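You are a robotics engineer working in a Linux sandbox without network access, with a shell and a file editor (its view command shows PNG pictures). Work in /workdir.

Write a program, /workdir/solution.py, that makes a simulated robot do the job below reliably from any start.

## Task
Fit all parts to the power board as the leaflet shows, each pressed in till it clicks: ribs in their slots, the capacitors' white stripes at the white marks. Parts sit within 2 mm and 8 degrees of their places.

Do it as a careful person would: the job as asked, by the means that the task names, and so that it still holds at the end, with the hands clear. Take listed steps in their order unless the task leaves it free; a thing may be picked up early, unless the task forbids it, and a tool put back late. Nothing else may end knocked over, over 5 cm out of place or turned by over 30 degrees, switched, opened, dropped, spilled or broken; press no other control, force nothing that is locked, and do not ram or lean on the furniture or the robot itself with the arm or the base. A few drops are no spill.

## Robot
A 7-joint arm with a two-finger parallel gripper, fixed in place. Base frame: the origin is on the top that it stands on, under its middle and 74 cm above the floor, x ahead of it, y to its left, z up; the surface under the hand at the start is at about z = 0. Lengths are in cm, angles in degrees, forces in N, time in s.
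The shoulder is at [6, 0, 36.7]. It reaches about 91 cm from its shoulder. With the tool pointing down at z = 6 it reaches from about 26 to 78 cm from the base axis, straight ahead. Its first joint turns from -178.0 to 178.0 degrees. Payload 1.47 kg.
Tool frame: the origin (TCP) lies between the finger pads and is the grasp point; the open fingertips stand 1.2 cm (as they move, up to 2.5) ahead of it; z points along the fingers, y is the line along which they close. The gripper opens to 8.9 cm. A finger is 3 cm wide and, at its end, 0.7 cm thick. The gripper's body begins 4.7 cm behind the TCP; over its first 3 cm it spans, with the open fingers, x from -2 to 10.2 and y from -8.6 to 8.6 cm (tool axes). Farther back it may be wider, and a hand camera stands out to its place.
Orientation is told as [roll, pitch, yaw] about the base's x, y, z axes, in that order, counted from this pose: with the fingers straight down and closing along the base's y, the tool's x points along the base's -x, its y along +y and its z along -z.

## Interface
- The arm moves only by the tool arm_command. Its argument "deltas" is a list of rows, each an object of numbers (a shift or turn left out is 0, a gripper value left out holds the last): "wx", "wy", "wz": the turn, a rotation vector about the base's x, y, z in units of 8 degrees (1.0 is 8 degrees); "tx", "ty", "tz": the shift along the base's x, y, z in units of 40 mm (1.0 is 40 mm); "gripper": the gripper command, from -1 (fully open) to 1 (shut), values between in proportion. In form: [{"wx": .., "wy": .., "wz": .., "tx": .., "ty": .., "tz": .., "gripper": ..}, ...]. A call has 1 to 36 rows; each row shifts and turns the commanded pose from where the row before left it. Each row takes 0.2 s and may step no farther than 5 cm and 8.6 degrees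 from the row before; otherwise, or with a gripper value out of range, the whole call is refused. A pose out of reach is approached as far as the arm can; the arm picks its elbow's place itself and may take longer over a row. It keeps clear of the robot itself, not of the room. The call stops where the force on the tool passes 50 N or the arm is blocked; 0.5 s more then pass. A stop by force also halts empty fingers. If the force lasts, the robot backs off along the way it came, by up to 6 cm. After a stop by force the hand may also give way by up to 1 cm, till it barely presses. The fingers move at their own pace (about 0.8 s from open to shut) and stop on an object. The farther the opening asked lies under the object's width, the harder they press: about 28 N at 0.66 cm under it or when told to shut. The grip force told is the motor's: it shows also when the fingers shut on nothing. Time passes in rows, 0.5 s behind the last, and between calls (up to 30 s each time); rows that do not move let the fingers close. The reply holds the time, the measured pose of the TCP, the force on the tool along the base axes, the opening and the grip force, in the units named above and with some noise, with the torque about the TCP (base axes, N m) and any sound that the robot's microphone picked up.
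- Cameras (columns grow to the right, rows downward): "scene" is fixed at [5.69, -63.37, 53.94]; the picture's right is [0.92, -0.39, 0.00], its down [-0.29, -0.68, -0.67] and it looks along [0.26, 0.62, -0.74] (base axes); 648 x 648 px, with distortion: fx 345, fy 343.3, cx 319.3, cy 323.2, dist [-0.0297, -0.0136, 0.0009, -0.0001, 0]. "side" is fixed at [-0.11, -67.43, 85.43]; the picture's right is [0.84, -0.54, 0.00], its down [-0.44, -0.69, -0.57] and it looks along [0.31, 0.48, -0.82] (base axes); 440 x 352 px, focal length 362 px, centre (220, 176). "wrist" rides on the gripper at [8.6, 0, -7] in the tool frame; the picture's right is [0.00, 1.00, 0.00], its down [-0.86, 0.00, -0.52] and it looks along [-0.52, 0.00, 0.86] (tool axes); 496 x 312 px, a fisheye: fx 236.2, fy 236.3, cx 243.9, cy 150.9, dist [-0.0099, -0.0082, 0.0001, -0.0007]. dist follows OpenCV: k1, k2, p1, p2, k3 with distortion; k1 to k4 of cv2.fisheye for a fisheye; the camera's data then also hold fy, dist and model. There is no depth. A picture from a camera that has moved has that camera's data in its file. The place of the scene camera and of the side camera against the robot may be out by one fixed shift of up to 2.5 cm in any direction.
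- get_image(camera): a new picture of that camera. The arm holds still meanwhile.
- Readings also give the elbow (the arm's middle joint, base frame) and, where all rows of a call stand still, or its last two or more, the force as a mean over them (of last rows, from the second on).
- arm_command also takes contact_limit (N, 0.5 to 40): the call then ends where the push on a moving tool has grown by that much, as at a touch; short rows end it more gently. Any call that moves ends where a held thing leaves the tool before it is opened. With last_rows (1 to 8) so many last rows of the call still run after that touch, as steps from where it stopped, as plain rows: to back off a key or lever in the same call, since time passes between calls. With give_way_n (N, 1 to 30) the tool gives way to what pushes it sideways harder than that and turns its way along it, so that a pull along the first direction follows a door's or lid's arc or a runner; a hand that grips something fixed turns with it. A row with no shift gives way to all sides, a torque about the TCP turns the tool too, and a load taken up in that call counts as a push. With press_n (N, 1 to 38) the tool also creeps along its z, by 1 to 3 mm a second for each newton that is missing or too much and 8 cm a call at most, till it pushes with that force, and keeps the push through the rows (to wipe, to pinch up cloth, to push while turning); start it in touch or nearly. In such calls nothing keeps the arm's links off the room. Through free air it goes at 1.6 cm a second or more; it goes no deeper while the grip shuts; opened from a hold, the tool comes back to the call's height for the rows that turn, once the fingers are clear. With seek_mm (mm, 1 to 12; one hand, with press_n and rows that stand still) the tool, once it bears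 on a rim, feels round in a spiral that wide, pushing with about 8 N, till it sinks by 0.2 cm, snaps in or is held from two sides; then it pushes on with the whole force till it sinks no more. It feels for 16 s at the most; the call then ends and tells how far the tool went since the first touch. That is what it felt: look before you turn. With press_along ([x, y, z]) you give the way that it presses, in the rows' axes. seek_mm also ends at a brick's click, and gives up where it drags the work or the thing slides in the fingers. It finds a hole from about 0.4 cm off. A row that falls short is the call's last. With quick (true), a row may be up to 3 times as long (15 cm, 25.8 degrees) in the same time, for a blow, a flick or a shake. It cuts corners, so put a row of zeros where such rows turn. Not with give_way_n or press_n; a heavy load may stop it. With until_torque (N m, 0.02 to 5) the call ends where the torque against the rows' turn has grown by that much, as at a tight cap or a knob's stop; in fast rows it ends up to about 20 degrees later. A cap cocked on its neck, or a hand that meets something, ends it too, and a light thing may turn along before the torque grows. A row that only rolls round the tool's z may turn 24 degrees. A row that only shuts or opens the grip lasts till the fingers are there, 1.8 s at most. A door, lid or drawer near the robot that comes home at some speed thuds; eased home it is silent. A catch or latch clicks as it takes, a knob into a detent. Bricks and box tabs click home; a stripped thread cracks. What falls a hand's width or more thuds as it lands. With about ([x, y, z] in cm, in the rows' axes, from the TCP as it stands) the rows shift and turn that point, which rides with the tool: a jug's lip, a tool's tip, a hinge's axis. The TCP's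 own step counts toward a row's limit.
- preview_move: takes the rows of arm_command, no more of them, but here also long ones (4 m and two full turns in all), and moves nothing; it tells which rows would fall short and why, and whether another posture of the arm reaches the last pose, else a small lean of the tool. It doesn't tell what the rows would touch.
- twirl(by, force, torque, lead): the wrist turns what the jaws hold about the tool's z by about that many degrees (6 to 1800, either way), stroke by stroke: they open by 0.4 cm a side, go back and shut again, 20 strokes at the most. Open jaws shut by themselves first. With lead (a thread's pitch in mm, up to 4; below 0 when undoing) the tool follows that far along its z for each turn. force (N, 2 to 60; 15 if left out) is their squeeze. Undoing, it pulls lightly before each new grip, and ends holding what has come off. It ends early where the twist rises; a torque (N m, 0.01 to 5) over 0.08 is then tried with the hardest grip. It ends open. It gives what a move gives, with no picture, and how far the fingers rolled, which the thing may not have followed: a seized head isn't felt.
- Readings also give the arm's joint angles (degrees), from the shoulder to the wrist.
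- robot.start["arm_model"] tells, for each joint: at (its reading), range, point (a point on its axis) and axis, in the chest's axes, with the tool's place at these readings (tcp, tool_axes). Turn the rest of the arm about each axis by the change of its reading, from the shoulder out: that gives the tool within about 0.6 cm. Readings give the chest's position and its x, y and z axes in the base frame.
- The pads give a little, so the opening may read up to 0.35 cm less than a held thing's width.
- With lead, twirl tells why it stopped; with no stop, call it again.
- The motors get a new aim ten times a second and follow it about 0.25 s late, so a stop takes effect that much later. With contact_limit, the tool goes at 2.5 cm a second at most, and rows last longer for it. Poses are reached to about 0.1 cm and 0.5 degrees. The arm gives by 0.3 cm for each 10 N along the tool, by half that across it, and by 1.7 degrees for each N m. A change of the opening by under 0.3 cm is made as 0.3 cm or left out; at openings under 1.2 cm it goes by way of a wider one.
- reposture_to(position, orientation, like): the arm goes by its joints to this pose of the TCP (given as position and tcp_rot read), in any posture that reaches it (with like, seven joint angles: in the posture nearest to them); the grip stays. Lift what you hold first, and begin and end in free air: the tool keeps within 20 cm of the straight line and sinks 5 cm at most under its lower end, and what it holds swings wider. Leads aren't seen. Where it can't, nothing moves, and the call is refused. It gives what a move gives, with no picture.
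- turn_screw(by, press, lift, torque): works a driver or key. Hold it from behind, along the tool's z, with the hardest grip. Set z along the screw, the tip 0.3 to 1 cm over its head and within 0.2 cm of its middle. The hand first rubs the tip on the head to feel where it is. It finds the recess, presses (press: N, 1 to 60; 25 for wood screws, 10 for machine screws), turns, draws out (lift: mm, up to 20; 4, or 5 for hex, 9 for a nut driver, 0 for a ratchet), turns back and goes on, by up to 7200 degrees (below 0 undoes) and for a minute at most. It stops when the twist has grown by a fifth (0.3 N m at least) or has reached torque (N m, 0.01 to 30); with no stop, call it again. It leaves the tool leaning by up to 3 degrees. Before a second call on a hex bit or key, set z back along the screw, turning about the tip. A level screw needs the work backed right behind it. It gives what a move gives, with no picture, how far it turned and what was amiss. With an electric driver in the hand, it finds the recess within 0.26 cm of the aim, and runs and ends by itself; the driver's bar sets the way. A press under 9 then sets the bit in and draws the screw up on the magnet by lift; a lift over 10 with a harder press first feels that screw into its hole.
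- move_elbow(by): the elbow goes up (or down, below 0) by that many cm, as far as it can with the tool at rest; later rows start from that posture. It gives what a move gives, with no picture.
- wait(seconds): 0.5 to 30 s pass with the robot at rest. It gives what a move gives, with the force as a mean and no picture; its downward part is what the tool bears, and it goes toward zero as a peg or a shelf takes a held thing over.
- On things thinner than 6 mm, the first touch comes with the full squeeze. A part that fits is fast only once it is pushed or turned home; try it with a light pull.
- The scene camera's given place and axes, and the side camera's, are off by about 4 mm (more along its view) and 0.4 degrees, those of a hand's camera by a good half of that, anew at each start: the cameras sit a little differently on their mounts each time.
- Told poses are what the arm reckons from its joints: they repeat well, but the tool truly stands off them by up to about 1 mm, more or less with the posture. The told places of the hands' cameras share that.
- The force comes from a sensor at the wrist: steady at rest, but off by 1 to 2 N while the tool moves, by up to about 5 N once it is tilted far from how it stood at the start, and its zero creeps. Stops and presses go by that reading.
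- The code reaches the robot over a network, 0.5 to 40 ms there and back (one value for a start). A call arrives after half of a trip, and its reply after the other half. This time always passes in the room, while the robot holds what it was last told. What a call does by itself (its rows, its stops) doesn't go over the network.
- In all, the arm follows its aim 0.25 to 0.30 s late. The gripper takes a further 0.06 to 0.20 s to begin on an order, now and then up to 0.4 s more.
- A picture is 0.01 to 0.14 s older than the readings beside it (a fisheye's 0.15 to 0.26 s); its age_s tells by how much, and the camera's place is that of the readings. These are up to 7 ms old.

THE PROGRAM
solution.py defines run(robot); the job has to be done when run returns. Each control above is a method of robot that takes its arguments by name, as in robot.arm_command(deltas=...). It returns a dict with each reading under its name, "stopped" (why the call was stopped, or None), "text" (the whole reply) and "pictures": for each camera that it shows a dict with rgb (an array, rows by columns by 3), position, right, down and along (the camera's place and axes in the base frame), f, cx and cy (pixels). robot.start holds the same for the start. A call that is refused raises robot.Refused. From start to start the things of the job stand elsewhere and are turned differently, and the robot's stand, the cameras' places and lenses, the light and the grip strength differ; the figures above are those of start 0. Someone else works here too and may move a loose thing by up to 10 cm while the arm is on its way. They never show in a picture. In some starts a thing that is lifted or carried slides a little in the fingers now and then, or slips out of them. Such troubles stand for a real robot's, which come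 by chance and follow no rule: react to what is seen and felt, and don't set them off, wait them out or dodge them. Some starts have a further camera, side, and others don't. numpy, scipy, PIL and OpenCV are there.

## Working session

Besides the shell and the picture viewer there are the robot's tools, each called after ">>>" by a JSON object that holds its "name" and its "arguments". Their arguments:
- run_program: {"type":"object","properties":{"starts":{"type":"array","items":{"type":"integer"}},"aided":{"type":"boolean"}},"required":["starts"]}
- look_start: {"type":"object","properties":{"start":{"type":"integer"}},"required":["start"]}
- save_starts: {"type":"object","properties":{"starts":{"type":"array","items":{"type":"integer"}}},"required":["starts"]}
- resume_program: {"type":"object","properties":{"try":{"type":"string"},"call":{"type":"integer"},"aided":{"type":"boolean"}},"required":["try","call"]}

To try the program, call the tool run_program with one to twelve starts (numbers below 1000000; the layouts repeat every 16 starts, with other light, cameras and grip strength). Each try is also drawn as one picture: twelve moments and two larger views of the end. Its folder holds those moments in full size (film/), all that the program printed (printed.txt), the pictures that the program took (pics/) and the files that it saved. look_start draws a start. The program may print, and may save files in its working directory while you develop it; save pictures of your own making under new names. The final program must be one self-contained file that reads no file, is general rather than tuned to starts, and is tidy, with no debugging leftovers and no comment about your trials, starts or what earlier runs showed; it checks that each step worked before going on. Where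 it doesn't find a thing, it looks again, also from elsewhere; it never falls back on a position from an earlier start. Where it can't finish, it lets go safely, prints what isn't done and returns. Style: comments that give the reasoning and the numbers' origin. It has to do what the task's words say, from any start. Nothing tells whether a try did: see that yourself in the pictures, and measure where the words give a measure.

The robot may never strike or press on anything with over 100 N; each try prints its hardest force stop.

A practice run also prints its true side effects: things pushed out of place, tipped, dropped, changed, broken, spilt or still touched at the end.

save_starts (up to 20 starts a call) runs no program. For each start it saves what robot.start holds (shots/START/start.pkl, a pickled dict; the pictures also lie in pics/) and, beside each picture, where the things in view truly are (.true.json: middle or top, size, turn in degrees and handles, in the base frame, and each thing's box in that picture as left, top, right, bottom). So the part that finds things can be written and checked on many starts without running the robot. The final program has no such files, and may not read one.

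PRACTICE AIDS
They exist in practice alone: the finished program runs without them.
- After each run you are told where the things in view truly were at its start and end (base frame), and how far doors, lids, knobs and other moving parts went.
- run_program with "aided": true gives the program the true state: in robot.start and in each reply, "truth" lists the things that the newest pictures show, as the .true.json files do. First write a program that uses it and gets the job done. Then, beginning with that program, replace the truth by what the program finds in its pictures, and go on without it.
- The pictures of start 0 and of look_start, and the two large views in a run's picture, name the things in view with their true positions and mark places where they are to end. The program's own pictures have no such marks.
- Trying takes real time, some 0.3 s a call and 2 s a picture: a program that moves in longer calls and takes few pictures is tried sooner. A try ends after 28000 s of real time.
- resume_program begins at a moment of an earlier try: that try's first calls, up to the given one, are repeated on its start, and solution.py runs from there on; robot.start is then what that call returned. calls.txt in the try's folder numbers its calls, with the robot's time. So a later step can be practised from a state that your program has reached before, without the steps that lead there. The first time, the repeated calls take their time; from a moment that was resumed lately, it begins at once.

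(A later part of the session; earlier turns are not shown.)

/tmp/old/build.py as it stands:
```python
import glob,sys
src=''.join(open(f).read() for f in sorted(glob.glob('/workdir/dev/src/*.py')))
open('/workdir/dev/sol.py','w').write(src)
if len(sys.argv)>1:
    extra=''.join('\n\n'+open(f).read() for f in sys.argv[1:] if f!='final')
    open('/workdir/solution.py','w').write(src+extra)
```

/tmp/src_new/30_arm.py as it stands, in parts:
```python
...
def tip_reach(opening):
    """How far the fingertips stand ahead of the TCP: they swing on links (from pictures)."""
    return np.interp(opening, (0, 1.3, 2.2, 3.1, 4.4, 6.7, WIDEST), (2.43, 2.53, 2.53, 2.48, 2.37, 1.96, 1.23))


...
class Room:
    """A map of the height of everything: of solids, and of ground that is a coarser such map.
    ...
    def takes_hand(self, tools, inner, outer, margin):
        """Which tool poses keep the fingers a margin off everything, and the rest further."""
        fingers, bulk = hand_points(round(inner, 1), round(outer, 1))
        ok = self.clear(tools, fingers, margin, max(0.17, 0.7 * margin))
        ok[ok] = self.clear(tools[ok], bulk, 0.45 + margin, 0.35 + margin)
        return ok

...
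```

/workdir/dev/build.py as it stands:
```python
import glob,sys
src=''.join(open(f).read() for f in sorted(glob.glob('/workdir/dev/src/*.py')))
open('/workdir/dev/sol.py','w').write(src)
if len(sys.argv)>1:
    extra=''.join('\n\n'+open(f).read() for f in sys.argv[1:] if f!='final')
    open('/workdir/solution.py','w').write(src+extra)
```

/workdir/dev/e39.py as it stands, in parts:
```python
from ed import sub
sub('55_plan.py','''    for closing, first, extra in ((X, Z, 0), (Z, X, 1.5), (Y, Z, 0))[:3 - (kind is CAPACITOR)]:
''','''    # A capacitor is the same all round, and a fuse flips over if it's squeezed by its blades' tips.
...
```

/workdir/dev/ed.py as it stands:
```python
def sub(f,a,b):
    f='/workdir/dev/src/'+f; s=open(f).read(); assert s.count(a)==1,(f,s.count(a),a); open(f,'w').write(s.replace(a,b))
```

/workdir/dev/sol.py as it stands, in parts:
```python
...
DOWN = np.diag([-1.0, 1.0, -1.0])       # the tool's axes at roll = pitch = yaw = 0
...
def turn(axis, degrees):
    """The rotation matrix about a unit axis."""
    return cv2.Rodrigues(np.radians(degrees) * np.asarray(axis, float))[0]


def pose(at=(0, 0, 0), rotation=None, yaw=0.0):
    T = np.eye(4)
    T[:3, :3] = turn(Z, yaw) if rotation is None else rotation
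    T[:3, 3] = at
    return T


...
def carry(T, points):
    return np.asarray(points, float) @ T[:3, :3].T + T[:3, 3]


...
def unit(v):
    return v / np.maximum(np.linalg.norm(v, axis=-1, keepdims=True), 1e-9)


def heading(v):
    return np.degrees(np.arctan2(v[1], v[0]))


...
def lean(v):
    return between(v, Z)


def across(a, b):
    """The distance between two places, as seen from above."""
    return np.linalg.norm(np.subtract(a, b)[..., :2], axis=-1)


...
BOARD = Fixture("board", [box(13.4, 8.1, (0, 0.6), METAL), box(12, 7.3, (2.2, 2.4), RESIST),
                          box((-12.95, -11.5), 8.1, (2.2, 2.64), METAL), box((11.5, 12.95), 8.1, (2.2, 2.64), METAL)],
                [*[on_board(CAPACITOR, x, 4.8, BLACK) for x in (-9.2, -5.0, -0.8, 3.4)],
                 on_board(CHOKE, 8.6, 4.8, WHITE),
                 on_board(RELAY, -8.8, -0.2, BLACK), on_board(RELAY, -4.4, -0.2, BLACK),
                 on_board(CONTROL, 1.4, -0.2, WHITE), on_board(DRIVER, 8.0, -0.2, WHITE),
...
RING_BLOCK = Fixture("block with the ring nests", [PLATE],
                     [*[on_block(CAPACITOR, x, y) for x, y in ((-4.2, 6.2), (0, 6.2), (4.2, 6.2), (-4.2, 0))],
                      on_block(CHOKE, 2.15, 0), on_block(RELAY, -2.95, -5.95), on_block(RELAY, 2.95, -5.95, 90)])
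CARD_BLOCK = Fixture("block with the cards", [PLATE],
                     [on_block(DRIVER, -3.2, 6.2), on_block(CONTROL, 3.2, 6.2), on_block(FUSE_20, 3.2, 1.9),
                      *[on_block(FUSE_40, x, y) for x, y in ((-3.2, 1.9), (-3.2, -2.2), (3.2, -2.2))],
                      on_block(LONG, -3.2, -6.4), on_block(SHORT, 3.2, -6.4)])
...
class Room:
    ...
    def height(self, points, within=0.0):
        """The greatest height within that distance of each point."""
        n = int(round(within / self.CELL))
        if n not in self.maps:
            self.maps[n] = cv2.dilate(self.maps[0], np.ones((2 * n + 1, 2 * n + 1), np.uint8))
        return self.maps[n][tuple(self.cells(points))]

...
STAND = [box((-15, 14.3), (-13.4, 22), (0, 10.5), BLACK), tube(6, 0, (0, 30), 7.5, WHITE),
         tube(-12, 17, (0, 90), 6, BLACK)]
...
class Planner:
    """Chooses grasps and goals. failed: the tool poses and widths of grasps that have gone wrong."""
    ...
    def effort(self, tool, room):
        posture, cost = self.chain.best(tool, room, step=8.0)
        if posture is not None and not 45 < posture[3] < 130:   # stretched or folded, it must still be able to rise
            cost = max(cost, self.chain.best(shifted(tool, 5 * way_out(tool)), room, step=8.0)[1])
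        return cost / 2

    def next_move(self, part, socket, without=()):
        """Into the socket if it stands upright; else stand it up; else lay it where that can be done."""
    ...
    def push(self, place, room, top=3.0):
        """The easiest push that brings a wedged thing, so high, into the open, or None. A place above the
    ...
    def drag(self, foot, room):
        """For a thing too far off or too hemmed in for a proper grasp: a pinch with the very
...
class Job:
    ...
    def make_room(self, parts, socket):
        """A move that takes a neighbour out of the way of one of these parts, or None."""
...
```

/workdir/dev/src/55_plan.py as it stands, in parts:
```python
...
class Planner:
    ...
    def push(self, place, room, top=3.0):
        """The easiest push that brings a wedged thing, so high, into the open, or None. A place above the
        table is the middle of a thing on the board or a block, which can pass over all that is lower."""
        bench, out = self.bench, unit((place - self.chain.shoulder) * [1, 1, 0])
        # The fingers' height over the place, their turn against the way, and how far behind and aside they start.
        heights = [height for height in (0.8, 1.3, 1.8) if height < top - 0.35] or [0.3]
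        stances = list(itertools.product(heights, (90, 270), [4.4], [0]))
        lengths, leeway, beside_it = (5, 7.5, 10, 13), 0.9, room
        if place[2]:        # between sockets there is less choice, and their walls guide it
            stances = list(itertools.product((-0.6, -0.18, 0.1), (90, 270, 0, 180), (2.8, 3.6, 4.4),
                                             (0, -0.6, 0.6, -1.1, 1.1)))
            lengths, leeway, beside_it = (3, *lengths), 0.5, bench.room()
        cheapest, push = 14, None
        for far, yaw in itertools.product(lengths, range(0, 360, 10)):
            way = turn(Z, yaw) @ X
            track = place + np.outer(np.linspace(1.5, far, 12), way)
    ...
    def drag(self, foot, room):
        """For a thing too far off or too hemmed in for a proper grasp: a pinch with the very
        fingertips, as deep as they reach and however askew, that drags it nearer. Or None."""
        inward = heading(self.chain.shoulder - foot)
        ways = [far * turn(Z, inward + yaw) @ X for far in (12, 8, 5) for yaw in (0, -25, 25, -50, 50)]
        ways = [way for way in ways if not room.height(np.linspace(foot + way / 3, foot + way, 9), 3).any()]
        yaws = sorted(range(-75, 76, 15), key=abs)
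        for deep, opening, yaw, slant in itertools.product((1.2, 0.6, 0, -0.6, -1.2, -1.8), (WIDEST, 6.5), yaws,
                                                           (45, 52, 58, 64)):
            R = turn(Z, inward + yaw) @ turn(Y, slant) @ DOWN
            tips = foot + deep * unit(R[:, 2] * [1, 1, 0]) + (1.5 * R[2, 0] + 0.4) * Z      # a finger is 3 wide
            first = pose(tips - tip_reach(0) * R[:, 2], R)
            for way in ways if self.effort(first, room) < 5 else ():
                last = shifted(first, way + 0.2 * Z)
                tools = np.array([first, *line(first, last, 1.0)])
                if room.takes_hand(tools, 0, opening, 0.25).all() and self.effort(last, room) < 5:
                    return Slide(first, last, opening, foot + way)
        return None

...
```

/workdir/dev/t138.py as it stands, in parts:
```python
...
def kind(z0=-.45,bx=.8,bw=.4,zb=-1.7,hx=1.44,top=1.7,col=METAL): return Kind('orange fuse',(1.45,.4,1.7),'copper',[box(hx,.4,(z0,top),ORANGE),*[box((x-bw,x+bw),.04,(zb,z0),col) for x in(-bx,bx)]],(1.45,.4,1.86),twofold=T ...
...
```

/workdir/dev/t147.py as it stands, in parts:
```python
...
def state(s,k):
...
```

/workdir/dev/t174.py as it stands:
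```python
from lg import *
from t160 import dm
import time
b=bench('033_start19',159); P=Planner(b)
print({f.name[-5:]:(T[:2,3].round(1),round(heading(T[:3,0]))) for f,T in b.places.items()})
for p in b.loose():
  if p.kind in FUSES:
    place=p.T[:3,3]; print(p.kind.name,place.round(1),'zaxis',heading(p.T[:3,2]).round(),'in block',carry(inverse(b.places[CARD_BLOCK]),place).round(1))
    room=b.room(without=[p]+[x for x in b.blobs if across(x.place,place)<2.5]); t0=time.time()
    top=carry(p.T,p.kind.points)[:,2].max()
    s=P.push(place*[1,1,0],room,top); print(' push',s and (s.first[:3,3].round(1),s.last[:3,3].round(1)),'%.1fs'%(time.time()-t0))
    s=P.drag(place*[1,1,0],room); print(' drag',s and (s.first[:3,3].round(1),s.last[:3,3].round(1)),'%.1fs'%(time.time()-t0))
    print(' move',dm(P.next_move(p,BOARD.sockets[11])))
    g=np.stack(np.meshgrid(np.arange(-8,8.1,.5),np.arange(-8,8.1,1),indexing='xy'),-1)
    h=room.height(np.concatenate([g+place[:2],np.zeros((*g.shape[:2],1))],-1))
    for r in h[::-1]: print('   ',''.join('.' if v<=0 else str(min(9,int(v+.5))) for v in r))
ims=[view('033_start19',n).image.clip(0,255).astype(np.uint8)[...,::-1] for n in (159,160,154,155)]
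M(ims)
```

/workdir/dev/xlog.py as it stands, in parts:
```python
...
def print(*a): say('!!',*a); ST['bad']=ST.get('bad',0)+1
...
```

View /workdir/v/m.png

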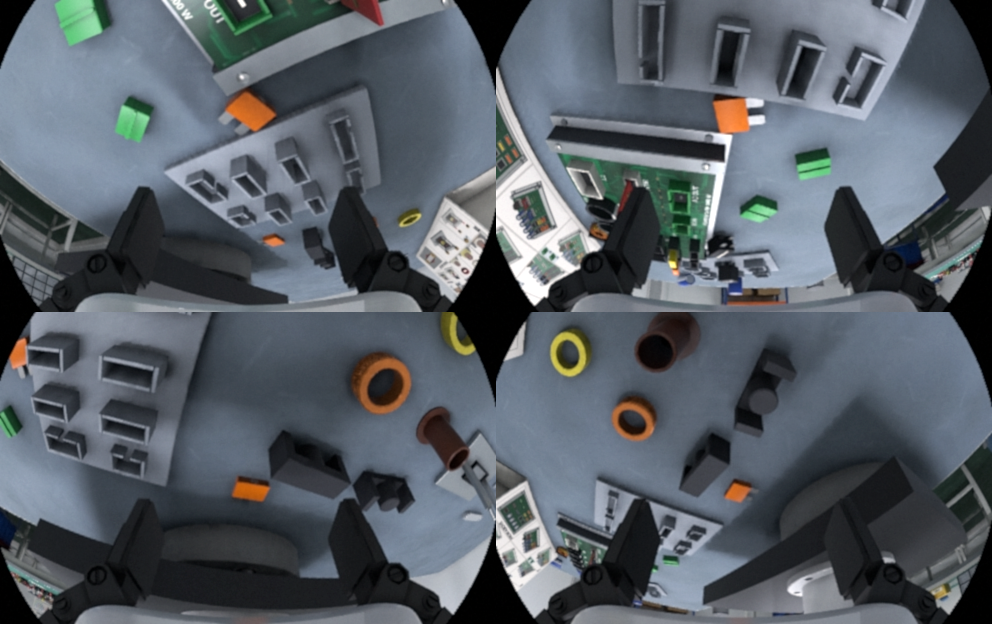

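```bash
cd /workdir/dev; cat > e40.py <<'E'
from ed import sub
sub('55_plan.py','''        stances = list(itertools.product(heights, (90, 270), [4.4], [0]))
''','''        stances = list(itertools.product(heights, (90, 270, 0, 180), [4.4], (0, -0.6, 0.6)))
''')
E
python3 e40.py; python3 build.py; python3 t174.py | grep -v "^    "; cat t148.py
```

```text
{'board': (array([34., 41.]), -90), 'nests': (array([21.3, 61.9]), -64), 'cards': (array([25.5, 17. ]), -91)}
orange fuse [25.7 24.9  0.5] zaxis 17.0 in block [-7.9  0.1  0.5]
 push (array([21.3, 25.5,  2.7]), array([36.5, 25.5,  2.7])) 0.4s
 drag None 0.7s
 move None
orange fuse [17.4  2.7  0.3] zaxis 5.0 in block [14.4 -7.9  0.3]
 push None 0.2s
 drag None 0.5s
 move None
from t147 import *
import collections
D=pickle.load(open('drops.pkl','rb')); sel=[int(a) for a in sys.argv[2:]] or range(int(sys.argv[1]),len(D),2)
for i in sel:
    s,k,fx,T=D[i]; b,p=state(s,k); p.T=T; j=Job.__new__(Job); j.bench=b; j.planner=P=Planner(b); so=BOARD.sockets[k]; t0=time.time()
    m=P.next_move(p,so); r='move' if m else 'room' if j.make_room([p],so) else None
    if not r:
        rm=b.room(without=[p]); sl=P.push(T[:3,3]*[1,1,0],rm) or P.push(T[:3,3],rm); r='push%s,%.1f'%('OFF' if rm.height(sl.end)==0 else 'ON',across(sl.end,T[:3,3])) if sl else 'NONE'
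    print(i,s,k,p.kind.name[:8].replace(' ','_'),fx,r,'z %.1f tilt %.0f'%(T[2,3],lean(T[:3,2])),'%.0fs'%(time.time()-t0),flush=True)
```

```bash
cd /workdir/dev; cat > t175.py <<'E'
# parts lying on the table close beside a fixture: is there a move or a push?
from t147 import *
rng=np.random.default_rng(int(sys.argv[1])); n=0
while n<45:
    s=int(rng.choice([0,1,2,3,5,8,9,11,12,13])); k=int(rng.integers(15)); b,p=state(s,k)
    if b is None: continue
    home=CARD_BLOCK if 7<=k<13 else RING_BLOCK if k<7 else BOARD
    fx=BOARD if rng.random()<.4 else home; half=np.array((13.4,8.1) if fx is BOARD else (6.6,9.2))
    room=b.room(without=[p]); ax=rng.integers(2); q=rng.uniform(-1,1,2)*half; q[ax]=rng.choice([-1,1])*(half[ax]+rng.uniform(1,3))
    R=turn(Z,rng.uniform(0,360))@turn(X,90); T=pose(carry(b.places[fx],(*q,0))-(p.kind.points@R[2]).min()*Z,R)
    if room.height(carry(T,p.kind.points)).max()>0: continue
    n+=1; p.T=T; j=Job.__new__(Job); j.bench=b; j.planner=P=Planner(b); so=BOARD.sockets[k]; t0=time.time()
    m=P.next_move(p,so); r='move' if m else 'room' if j.make_room([p],so) else None
    if not r:
        sl=P.push(T[:3,3]*[1,1,0],room,carry(T,p.kind.points)[:,2].max()); r='push %.1f'%across(sl.end,T[:3,3]) if sl else 'drag' if P.drag(T[:3,3]*[1,1,0],room) else 'NONE'
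    print(s,k,p.kind.name[:8].replace(' ','_'),fx.name[-5:],r,T[:3,3].round(0),'%.0fs'%(time.time()-t0),flush=True)
E
(timeout 550 python3 t175.py 1 > /tmp/c1.txt 2>&1 &) ; timeout 550 python3 t175.py 2 > /tmp/c2.txt 2>&1; sleep 20; cat /tmp/c1.txt /tmp/c2.txt | awk '{print $5}' | sort | uniq -c; cat /tmp/c1.txt /tmp/c2.txt | grep -v " move "
```

```text
      6 NONE
     79 move
      5 push
12 11 orange_f cards push 5.0 [69. 16.  0.] 1s
8 9 yellow_f cards NONE [ 14. -18.   0.] 3s
3 10 orange_f cards push 5.0 [22. 26.  0.] 2s
3 11 orange_f cards push 5.0 [25. 26.  0.] 2s
3 14 long_ter board NONE [31. 57.  1.] 2s
9 12 orange_f cards NONE [20. 11.  0.] 2s
8 9 yellow_f board push 10.0 [41.  7.  0.] 3s
8 11 orange_f cards NONE [ 13. -17.   0.] 1s
5 11 orange_f board push 7.5 [58. 14.  0.] 1s
11 12 orange_f cards NONE [  7. -22.   0.] 1s
13 9 yellow_f cards NONE [ 10. -18.   0.] 1s
```

```bash
cd /workdir/dev; grep -n "^STAND" -B2 -A4 src/*.py | cut -c1-170; cat > t176.py <<'E'
from t147 import *
b,p=state(8,9); P=Planner(b); room=Room(STAND)
for c in ((14,-18,0),(20,11,0),(7,-22,0),(10,-18,0),(17.4,2.7,0)):
  c=np.array(c,float); out=unit((c-P.chain.shoulder)*[1,1,0]); print(c,'radius %.0f'%across(c,P.chain.shoulder))
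  for slant in (0,10,20,30,40,55):
    o=[]
    for yaw in range(0,360,45):
        R=turn(np.cross(Z,out),slant)@turn(Z,heading(out)+yaw)@DOWN; t=pose(c+.6*Z-tip_reach(0)*R[:,2],R)
        o.append('%5.1f%s'%(min(99,P.effort(t,room)),' ' if room.takes_hand(t[None],0,0,.25)[0] else 'x'))
    print('  ',slant,'z.out %.1f'%(R[:,2]@out),' '.join(o))
E
python3 t176.py; grep -n "class Chain" -A95 src/30_arm.py
```

```text
src/50_bench.py-4-
src/50_bench.py-5-# The robot's own stand, its foot and the pole on the stand (from the scene camera).
src/50_bench.py:6:STAND = [box((-15, 14.3), (-13.4, 22), (0, 10.5), BLACK), tube(6, 0, (0, 30), 7.5, WHITE),
src/50_bench.py-7-         tube(-12, 17, (0, 90), 6, BLACK)]
src/50_bench.py-8-# Places to look over, in the board's frame: along it, and further round where that isn't enough.
src/50_bench.py-9-ALONG = [(-30, 3, 0), (-11, -7, 0), (11, -7, 0), (30, 3, 0)]
src/50_bench.py-10-ROUND = [(38, 14, 0), (25, -22, 0), (0, -25, 0), (-30, -22, 0), (-38, 16, 0)]
[ 14. -18.   0.] radius 20
   0 z.out 0.0  99.0x  99.0x  99.0x  99.0x  99.0x  99.0x  99.0x  99.0x
   10 z.out -0.2   2.0x   1.8x   1.8x   1.9    2.1    1.9x   1.8x   1.9 
   20 z.out -0.3   1.8x   1.8x   1.8    1.8x   2.0x   1.8x   1.7    1.8x
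   30 z.out -0.5   1.3x   0.9x   0.8    0.9x   1.1x   0.9x   0.8    0.9x
   40 z.out -0.6   0.8x   0.4x   0.2x   0.2x   0.2x   0.2x   0.2x   0.4x
   55 z.out -0.8   0.6x   0.2x   0.1x   0.0x   0.0x   0.0x   0.1x   0.2x
[20. 11.  0.] radius 18
   0 z.out 0.0  99.0x  99.0x  99.0x  99.0x  99.0x  99.0x  99.0x  99.0x
   10 z.out -0.2   2.3x   2.2    2.2    2.2    2.5    2.2    2.2x   2.2x
   20 z.out -0.3   1.8x   1.8x   1.8    1.8x   2.0x   1.8x   1.8x   1.8x
   30 z.out -0.5   1.6x   1.9x   1.3    1.3x   1.5x   1.2x   1.1    1.3x
   40 z.out -0.6   0.9x   0.5x   0.3x   0.3x   0.5x   0.3x   0.3x   0.5x
   55 z.out -0.8   0.6x   0.2x   0.1x   0.1x   0.1x   0.1x   0.1x   0.2x
[  7. -22.   0.] radius 22
   0 z.out 0.0  99.0x  99.0x  99.0    2.4    2.5   99.0    2.6    2.3x
   10 z.out -0.2   1.7x   1.7    1.7    1.7    1.8    1.7    1.7    1.7 
   20 z.out -0.3   1.8x   1.5x   1.3    1.5x   1.7x   1.5x   1.5    1.8x
   30 z.out -0.5   1.0x   0.6x   0.4    0.4x   0.7x   0.4x   0.5    0.6x
   40 z.out -0.6   0.7x   0.3x   0.2x   0.1x   0.2x   0.1x   0.2x   0.3x
   55 z.out -0.8   0.5x   0.2x   0.1x   0.0x   0.0x   0.0x   0.1x   0.2x
[ 10. -18.   0.] radius 18
   0 z.out 0.0  99.0x  99.0x  99.0x  99.0x  99.0x  99.0x  99.0x  99.0x
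   10 z.out -0.2   2.2x   2.1x   2.0x   2.1    2.4    2.1x   2.0x   2.1x
   20 z.out -0.3   1.8x   1.8x   1.8    1.8x   2.0x   1.8x   1.8    1.8x
   30 z.out -0.5   1.5x   1.2x   1.0    1.1x   1.4x   1.1x   1.0    1.2x
   40 z.out -0.6   0.9x   0.4x   0.3x   0.2x   0.4x   0.2x   0.3x   0.4x
   55 z.out -0.8   0.6x   0.2x   0.1x   0.1x   0.1x   0.1x   0.1x   0.2x
[17.4  2.7  0. ] radius 12
   0 z.out 0.0  99.0x  99.0x  99.0x  99.0x  99.0x  99.0x  99.0x  99.0x
   10 z.out -0.2  99.0x  99.0x  99.0x  99.0x  99.0x  99.0x  99.0x  99.0x
   20 z.out -0.3  99.0x   2.4x   2.3x  99.0x  99.0x   2.5x   2.3x   2.4x
   30 z.out -0.5   1.9x   1.9x   1.8    1.9x   2.1x   1.9x   1.8    1.9x
   40 z.out -0.6   2.0x   1.4x   1.3x   1.4x   1.7x   1.3x   1.3x   1.4x
   55 z.out -0.8   0.8x   0.4x   0.2x   0.2x   0.3x   0.2x   0.2x   0.4x
92:class Chain:
93-    """The arm's kinematics. Stretched upright, its joints turn about z, y, z, y, z, y, z."""
94-
95-    def __init__(self, start):
96-        model, chest = start["arm_model"], pose(start["chest position"], np.array(start["chest axes"]).T)
97-        self.zero = np.array(model["at"])
98-        self.points = carry(chest, model["point"])
99-        self.axes = unit(np.array(model["axis"]) @ chest[:3, :3].T)
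100-        self.tool = chest @ pose(model["tcp"], Rotation.from_matrix(np.array(model["tool_axes"]).T).as_matrix())
101-        tools, joints = self.forward(np.zeros((1, 7)))
102-        self.upright, (self.shoulder, elbow, wrist) = tools[0], joints[0, [1, 3, 4]]
103-        self.upper, self.fore, self.hand = elbow - self.shoulder, wrist - elbow, tools[0, :3, 3] - wrist
104-        # Ten degrees inside the ranges; further where the arm would be straight or fold on itself.
105-        self.low, self.high = np.array(model["range"]).T + [[10], [-10]]
106-        self.low[3], self.high[3], self.low[4], self.high[4] = 32, 153, -140, 140
107-
108-    def forward(self, postures):
109-        """The tool's pose and the joints' places for each posture."""
110-        T, joints = np.tile(np.eye(4), (len(postures), 1, 1)), []
111-        for point, axis, angle in zip(self.points, self.axes, (postures - self.zero).T):
112-            joints.append(carry_all(T, point[None])[:, 0])
113-            T[:, :3, :3] = T[:, :3, :3] @ turns(axis, angle)
114-            T[:, :3, 3] = joints[-1] - T[:, :3, :3] @ point
115-        return T @ self.tool, np.stack(joints, 1)
116-
117-    def postures(self, tool, step=4.0):
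118-        """All postures that reach a pose, for the last joint taken in steps.
119-
120-        That joint fixes the wrist's place, whose distance fixes the elbow's bend; the
121-        forearm must then be square to the sixth axis, which leaves two solutions.
122-        """
123-        q7 = np.tile(np.arange(self.low[6], self.high[6], step), 2)
124-        R6 = tool[:3, :3] @ self.upright[:3, :3].T @ turns(Z, -q7)
125-        span = tool[:3, 3] - R6 @ self.hand - self.shoulder
126-        a, b = np.linalg.norm(self.upper), np.linalg.norm(self.fore)
127-        bend = (np.sum(span ** 2, 1) - a * a - b * b) / (2 * a * b)
128-        q4 = np.degrees(np.arccos(np.clip(bend, -1, 1))) + heading(self.upper[::-2]) - heading(self.fore[::-2])
129-        local = turns(Y, -q4) @ self.upper + self.fore
130-        span6 = np.einsum("nji,nj->ni", R6, span)
131-        ratio = local[:, 2] / np.hypot(span6[:, 0], span6[:, 2])
132-        branch = np.repeat([1, -1], len(q7) // 2)
133-        q6 = np.degrees(branch * np.arccos(np.clip(ratio, -1, 1)) - np.arctan2(span6[:, 0], span6[:, 2]))
134-        R5 = R6 @ turns(Y, -q6)
135-        span5 = np.einsum("nji,nj->ni", R5, span)
136-        q5 = heading(local.T) - heading(span5.T)
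137-        R3 = R5 @ turns(Z, -q5) @ turns(Y, -q4)
138-        q1, q3 = np.degrees(np.arctan2(R3[:, 1, 2], R3[:, 0, 2])), np.degrees(np.arctan2(R3[:, 2, 1], -R3[:, 2, 0]))
139-        q = np.stack([q1, lean(R3[:, :, 2]), q3, q4, q5, q6, q7], 1)
140-        q = np.stack([q, q * [1, -1, 1, 1, 1, 1, 1] + [180, 0, 180, 0, 0, 0, 0]])       # the shoulder's two ways
141-        q = (q + 180) % 360 - 180
142-        # An arm that is wound round the back of its base can only come back past the pole.
143-        plain = (np.abs(q[..., 2]) < 120) & (np.abs(q[..., 0] - heading(span.T)) < 150)
144-        return q[plain & (np.abs(bend) < 1) & (np.abs(ratio) < 1) & np.all((q >= self.low) & (q <= self.high), -1)]
145-
146-    def best(self, tool, room, near=None, step=4.0):
147-        """The easiest posture for a pose and its cost, or (None, inf)."""
148-        q = self.postures(tool, step)
149-        if not len(q):
150-            return None, np.inf
151-        joints = self.forward(q)[1]
152-        cost = np.where(room.takes_arm(joints), np.sum((q[:, [2, 4]] / [90, 90]) ** 2, 1), np.inf)
153-        cost += 3 * (room.height(joints[:, 3], 11) > joints[:, 3, 2])       # the elbow needs room to move, too
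154-        cost += np.sum(((q[:, [3, 5, 6]] - [95, 45, 0]) / [60, 100, 165]) ** 4, 1)
155-        # Keep the elbow from behind the base, and leave it some bend in hand to lift the tool.
156-        cost += np.maximum(-25 - q[:, 1], 0) / 15 + np.maximum(np.abs(q[:, 3] - 93) - 53, 0) / 7
157-        if near is not None:
158-            cost += np.abs(q - near).max(1) / 100
159-        return q[cost.argmin()] if np.isfinite(cost.min()) else None, cost.min()
160-
161-
162-def line(A, B, pace=4.5, swing=8.0):
163-    """Poses from after A to B, a row apart."""
164-    distance, angle = apart(B, A)
165-    n = max(1, int(np.ceil(max(distance / pace, angle / swing))))
166-    return np.array([nudged(A, offset(B, A) * k / n) for k in range(1, n + 1)])
167-
168-
169-class Arm:
170-    """Moves the hand. aim: the commanded pose. load: points of what it holds (tool frame).
171-    clicks: how many the microphone has heard. zero: what the force sensor reads in free air."""
172-
173-    def __init__(self, robot):
174-        self.robot, self.chain = robot, Chain(robot.start)
175-        self.opening, self.load, self.clicks, self.dice = WIDEST, None, 0, np.random.default_rng(0)
176-        self.note(robot.start)
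177-        self.aim, self.zero = self.tool, self.force
178-
179-    def note(self, reply):
180-        turned = Rotation.from_euler("xyz", reply["tcp_rot"], degrees=True).as_matrix()
181-        self.tool, self.joints = pose(reply["position"], turned @ DOWN), np.array(reply["joint angles"])
182-        self.width = reply["gripper_width"]
183-        self.force = np.array(reply.get("mean force", reply["contact_force"]))
184-        self.clicks += any(row.startswith("heard") and ("snap" in row or "click" in row)
185-                           for row in reply["text"].splitlines())
186-        self.stopped, self.short = reply["stopped"], "out of reach" in reply["text"]
187-
```

```bash
cd /workdir/dev; cat > e41.py <<'E'
from ed import sub
sub('55_plan.py','''if height < top - 0.35] or [0.3]
''','''if height < top - 0.35] or [0.3, 0.55]
''')
E
python3 e41.py; python3 build.py; cat > t177.py <<'E'
from t147 import *
for s,k,c in ((8,9,(14,-18)),(9,12,(20,11)),(8,11,(13,-17)),(11,12,(7,-22)),(13,9,(10,-18)),(3,14,(31,57))):
    b,p=state(s,k); P=Planner(b); room=b.room(without=[p]); t0=time.time()
    c=np.array((*c,0.)); sl=P.push(c,room,.8 if k<14 else 1.3)
    print(s,k,c,sl and (sl.first[:3,3].round(1),sl.end.round(1),lean(-sl.first[:3,2]).round()),'%.0fs'%(time.time()-t0))
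    if not sl:
        g=np.stack(np.meshgrid(np.arange(-10,10.1,.5),np.arange(-10,10.1,1),indexing='xy'),-1)
        h=room.height(np.concatenate([g+c[:2],np.zeros((*g.shape[:2],1))],-1)); h[10,20]=-5
        for r in h[::-1]: print('   ',''.join('O' if v<-4 else '.' if v<=0 else str(min(9,int(v+.5))) for v in r))
E
python3 t177.py
```

```text
8 9 [ 14. -18.   0.] None 1s
    999999999999999999999..111111122221111113
    999999999999999999999.1111111111111111134
    99999999999999999999911111111111111113344
    99999999999999999999911222221111111113411
    99999999999999999999912222111111111111111
    99999999999999999999911121111113311111111
    ....................111111111134441111111
    ......................1111113344111111111
    .........................1111311111113331
    ...........................11111111333311
    ....................O........111113331111
    ...............................1111111111
    ..................................1111111
    ...................................111112
    ......................................112
    ........................................1
    .........................................
    .........................................
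    .........................................
    .........................................
    .........................................
9 12 [20. 11.  0.] None 1s
    999999999.................1.....112222222
    999999999..............11211....112222222
    999999999..............11211....333333333
    999999999...............111.....111111111
    999999999................................
    999999999..................111111........
    999999999.................111111111111111
    999999999.................111122221111111
    999999999.................111122211111133
    999999999.................111222211111333
    999999999...........O....1111222211111333
    999999999................1111111111111111
    999999999................1111111111111111
    999999999................1111111111111111
    999999999................1112222111113331
    999999999...............11112222111113331
    999999999...............11112221111113331
    999999999...............11111111111111111
    999999999.................111111111111111
    999999999................................
    999999999................................
8 11 [ 13. -17.   0.] None 1s
    99999999999999999999999....11111222221111
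    99999999999999999999999..1111111222211111
    99999999999999999999999.11111111111111111
    99999999999999999999999111111111111111133
    99999999999999999999999112222211111111134
    99999999999999999999999122221111111111111
    99999999999999999999999111211111133111111
    ......................1111111111333111111
    ........................11111133331111111
    ...........................11113111111133
    ....................O........111111113333
    ...............................1111133311
    .................................11111111
    ....................................11111
    .....................................1111
    ........................................1
    .........................................
    .........................................
    .........................................
    .........................................
    .........................................
11 12 [  7. -22.   0.] (array([  7.2, -18.4,   2.8]), array([  4.7, -34.8,   1.5]), np.float64(20.0)) 1s
13 9 [ 10. -18.   0.] (array([  5.8, -19.6,   2.8]), array([ 19.8, -16.3,   1.5]), np.float64(20.0)) 0s
3 14 [31. 57.  0.] None 0s
    1111112222211111.........................
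    21111111112222111........................
    211111111222222211.......................
    1111111112222222111......................
    11111111112222111111.....................
    122211111111122222111....................
    2222211111112222222111...................
    22222211111122222221111..................
    1222221111111112211......................
    112221111111111..........................
    11111111111.........O....................
    1111111..................................
    111......................................
    ..........1111111111111111111111111111111
    ..........3333333333333333333333333333333
    ..........1122222222222222222222222442222
    ..........1124642226622466664222247777422
    ..........1124642226622466664222477777742
    ..........1124642226622466664222247777422
    ..........1122222222222222222222222222222
    ..........1124442224422444444222247777422
```

```bash
cd /workdir/dev; cat > e42.py <<'E'
from ed import sub
sub('55_plan.py','''        """For a thing too far off or too hemmed in for a proper grasp: a pinch with the very
        fingertips, as deep as they reach and however askew, that drags it nearer. Or None."""
        inward = heading(self.chain.shoulder - foot)
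        ways = [far * turn(Z, inward + yaw) @ X for far in (12, 8, 5) for yaw in (0, -25, 25, -50, 50)]
''','''        """For a thing too far off, too near or too hemmed in for a proper grasp: a pinch with the very
        fingertips, as deep as they reach and however askew, that drags it to an easier place. Or None."""
        easier = heading(self.chain.shoulder - foot) + 180 * (across(self.chain.shoulder, foot) < 30)
        ways = [far * turn(Z, easier + yaw) @ X for far in (12, 8, 5) for yaw in (0, -25, 25, -50, 50)]
''')
sub('55_plan.py','''            R = turn(Z, inward + yaw) @ turn(Y, slant) @ DOWN
            tips''','''            R = turn(Z, easier + yaw) @ turn(Y, slant) @ DOWN
            tips''')
E
python3 e42.py; python3 build.py; awk 'length>120' src/*.py; cat > t177.py <<'E'
from t147 import *
for s,k,c in ((8,9,(14,-18)),(9,12,(20,11)),(8,11,(13,-17)),(11,12,(7,-22)),(13,9,(10,-18)),(3,14,(31,57))):
    b,p=state(s,k); P=Planner(b); room=b.room(without=[p]); t0=time.time()
    c=np.array((*c,0.)); sl=P.drag(c,room)
    print(s,k,c,sl and (sl.first[:3,3].round(1),sl.end.round(1),lean(-sl.first[:3,2]).round(),sl.opening),'%.0fs'%(time.time()-t0))
E
python3 t177.py; cat t88.py | tail -20
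```

```text
8 9 [ 14. -18.   0.] (array([ 13.8, -18.5,   3.2]), array([ 18.9, -29. ,   1.5]), np.float64(45.0), 8.88) 0s
9 12 [20. 11.  0.] None 0s
8 11 [ 13. -17.   0.] (array([ 12.6, -17.9,   2.8]), array([ 17.6, -28.1,   1.5]), np.float64(64.0), 6.5) 0s
11 12 [  7. -22.   0.] (array([  7.5, -22.1,   3.2]), array([ -1.8, -30.1,   1.5]), np.float64(45.0), 6.5) 0s
13 9 [ 10. -18.   0.] None 0s
3 14 [31. 57.  0.] None 0s
    for fn in glob.glob('/workdir/shots/%d/pics/*.true.json'%s):
        t=json.load(open(fn)); t=t if isinstance(t,list) else t.get('things',t)
        for x in t:
            if x['name'] in KN and all(across(x['centre'],c)>1 for c in seen):
                seen.append(x['centre']); k=KN[x['name']]; R=turn(Z,x['yaw'])@turn(X,x['tilt'] if x['tilt']>3 else 0)
                b.parts.append(Part(k,pose(np.array(x['centre'])-R@(0,.1*(k.rib is not None),0),R),True)); b.clutter[across(PLAN,x['centre'])<5]=0
    return b
if __name__=='__main__':
  for s in map(int,sys.argv[1:]):
    b=base(s); P=Planner(b); o=[]; t0=time.time()
    for so in BOARD.sockets:
        if so.kind in (CONTROL,DRIVER,FUSE_20,FUSE_40): ps=[p for p in b.loose() if p.kind is so.kind][:1]; ms=[]
        else: ps=[p for p in b.loose() if p.kind is so.kind]; ms=[m for m in (P.next_move(p,so) for p in ps) if m]
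        if not ps: o.append('MISSING'); continue
        if ms: m=min(ms,key=lambda m:m.cost); p=m.part; o.append('%s %.0f%s'%(p.kind.name[:3],m.cost,'F' if m.goal.final else 'U' if m.goal.T[2,2]>.9 else 'L'))
        else:
            p=ps[0]
            if so.kind not in (CONTROL,DRIVER,FUSE_20,FUSE_40): o.append('%s NONE%s shove %s'%(p.kind.name[:3],p.T[:2,3].round(),bool(P.push(p.T[:3,3]*[1,1,0],b.room(without=[p])))))
        p.T=b.places[BOARD]@so.seat; p.socket=so
    print(s,len(b.parts),' | '.join(o),'%.0fs'%(time.time()-t0),flush=True)
```

```bash
cd /workdir/dev; (timeout 560 python3 t88.py 0 1 2 3 4 5 6 7 > /tmp/a1.txt 2>&1 &); timeout 560 python3 t88.py 8 9 10 11 12 13 14 15 > /tmp/b1.txt 2>&1; sleep 25; diff <(cat /tmp/a0.txt /tmp/b0.txt | sed 's/ [0-9]*s$//' | sort -n) <(cat /tmp/a1.txt /tmp/b1.txt | sed 's/ [0-9]*s$//' | sort -n); wc -l /tmp/[ab][01].txt; cp -r src src_bak20; python3 build.py xlog.py; wc -l ../solution.py
```

```text
4c4
< 3 15 cap 1F | cap 10L | cap 14L | cap NONE[50. 68.] shove False | rin NONE[45. 52.] shove True | rel 1F | rel 13L | sho 11L | lon 9U
---
> 3 15 cap 1F | cap 10L | cap 14L | cap NONE[50. 68.] shove True | rin NONE[45. 52.] shove True | rel 1F | rel 13L | sho 11L | lon 9U
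   8 /tmp/a0.txt
   8 /tmp/a1.txt
   8 /tmp/b0.txt
   8 /tmp/b1.txt
  32 total
2656 ../solution.py
```

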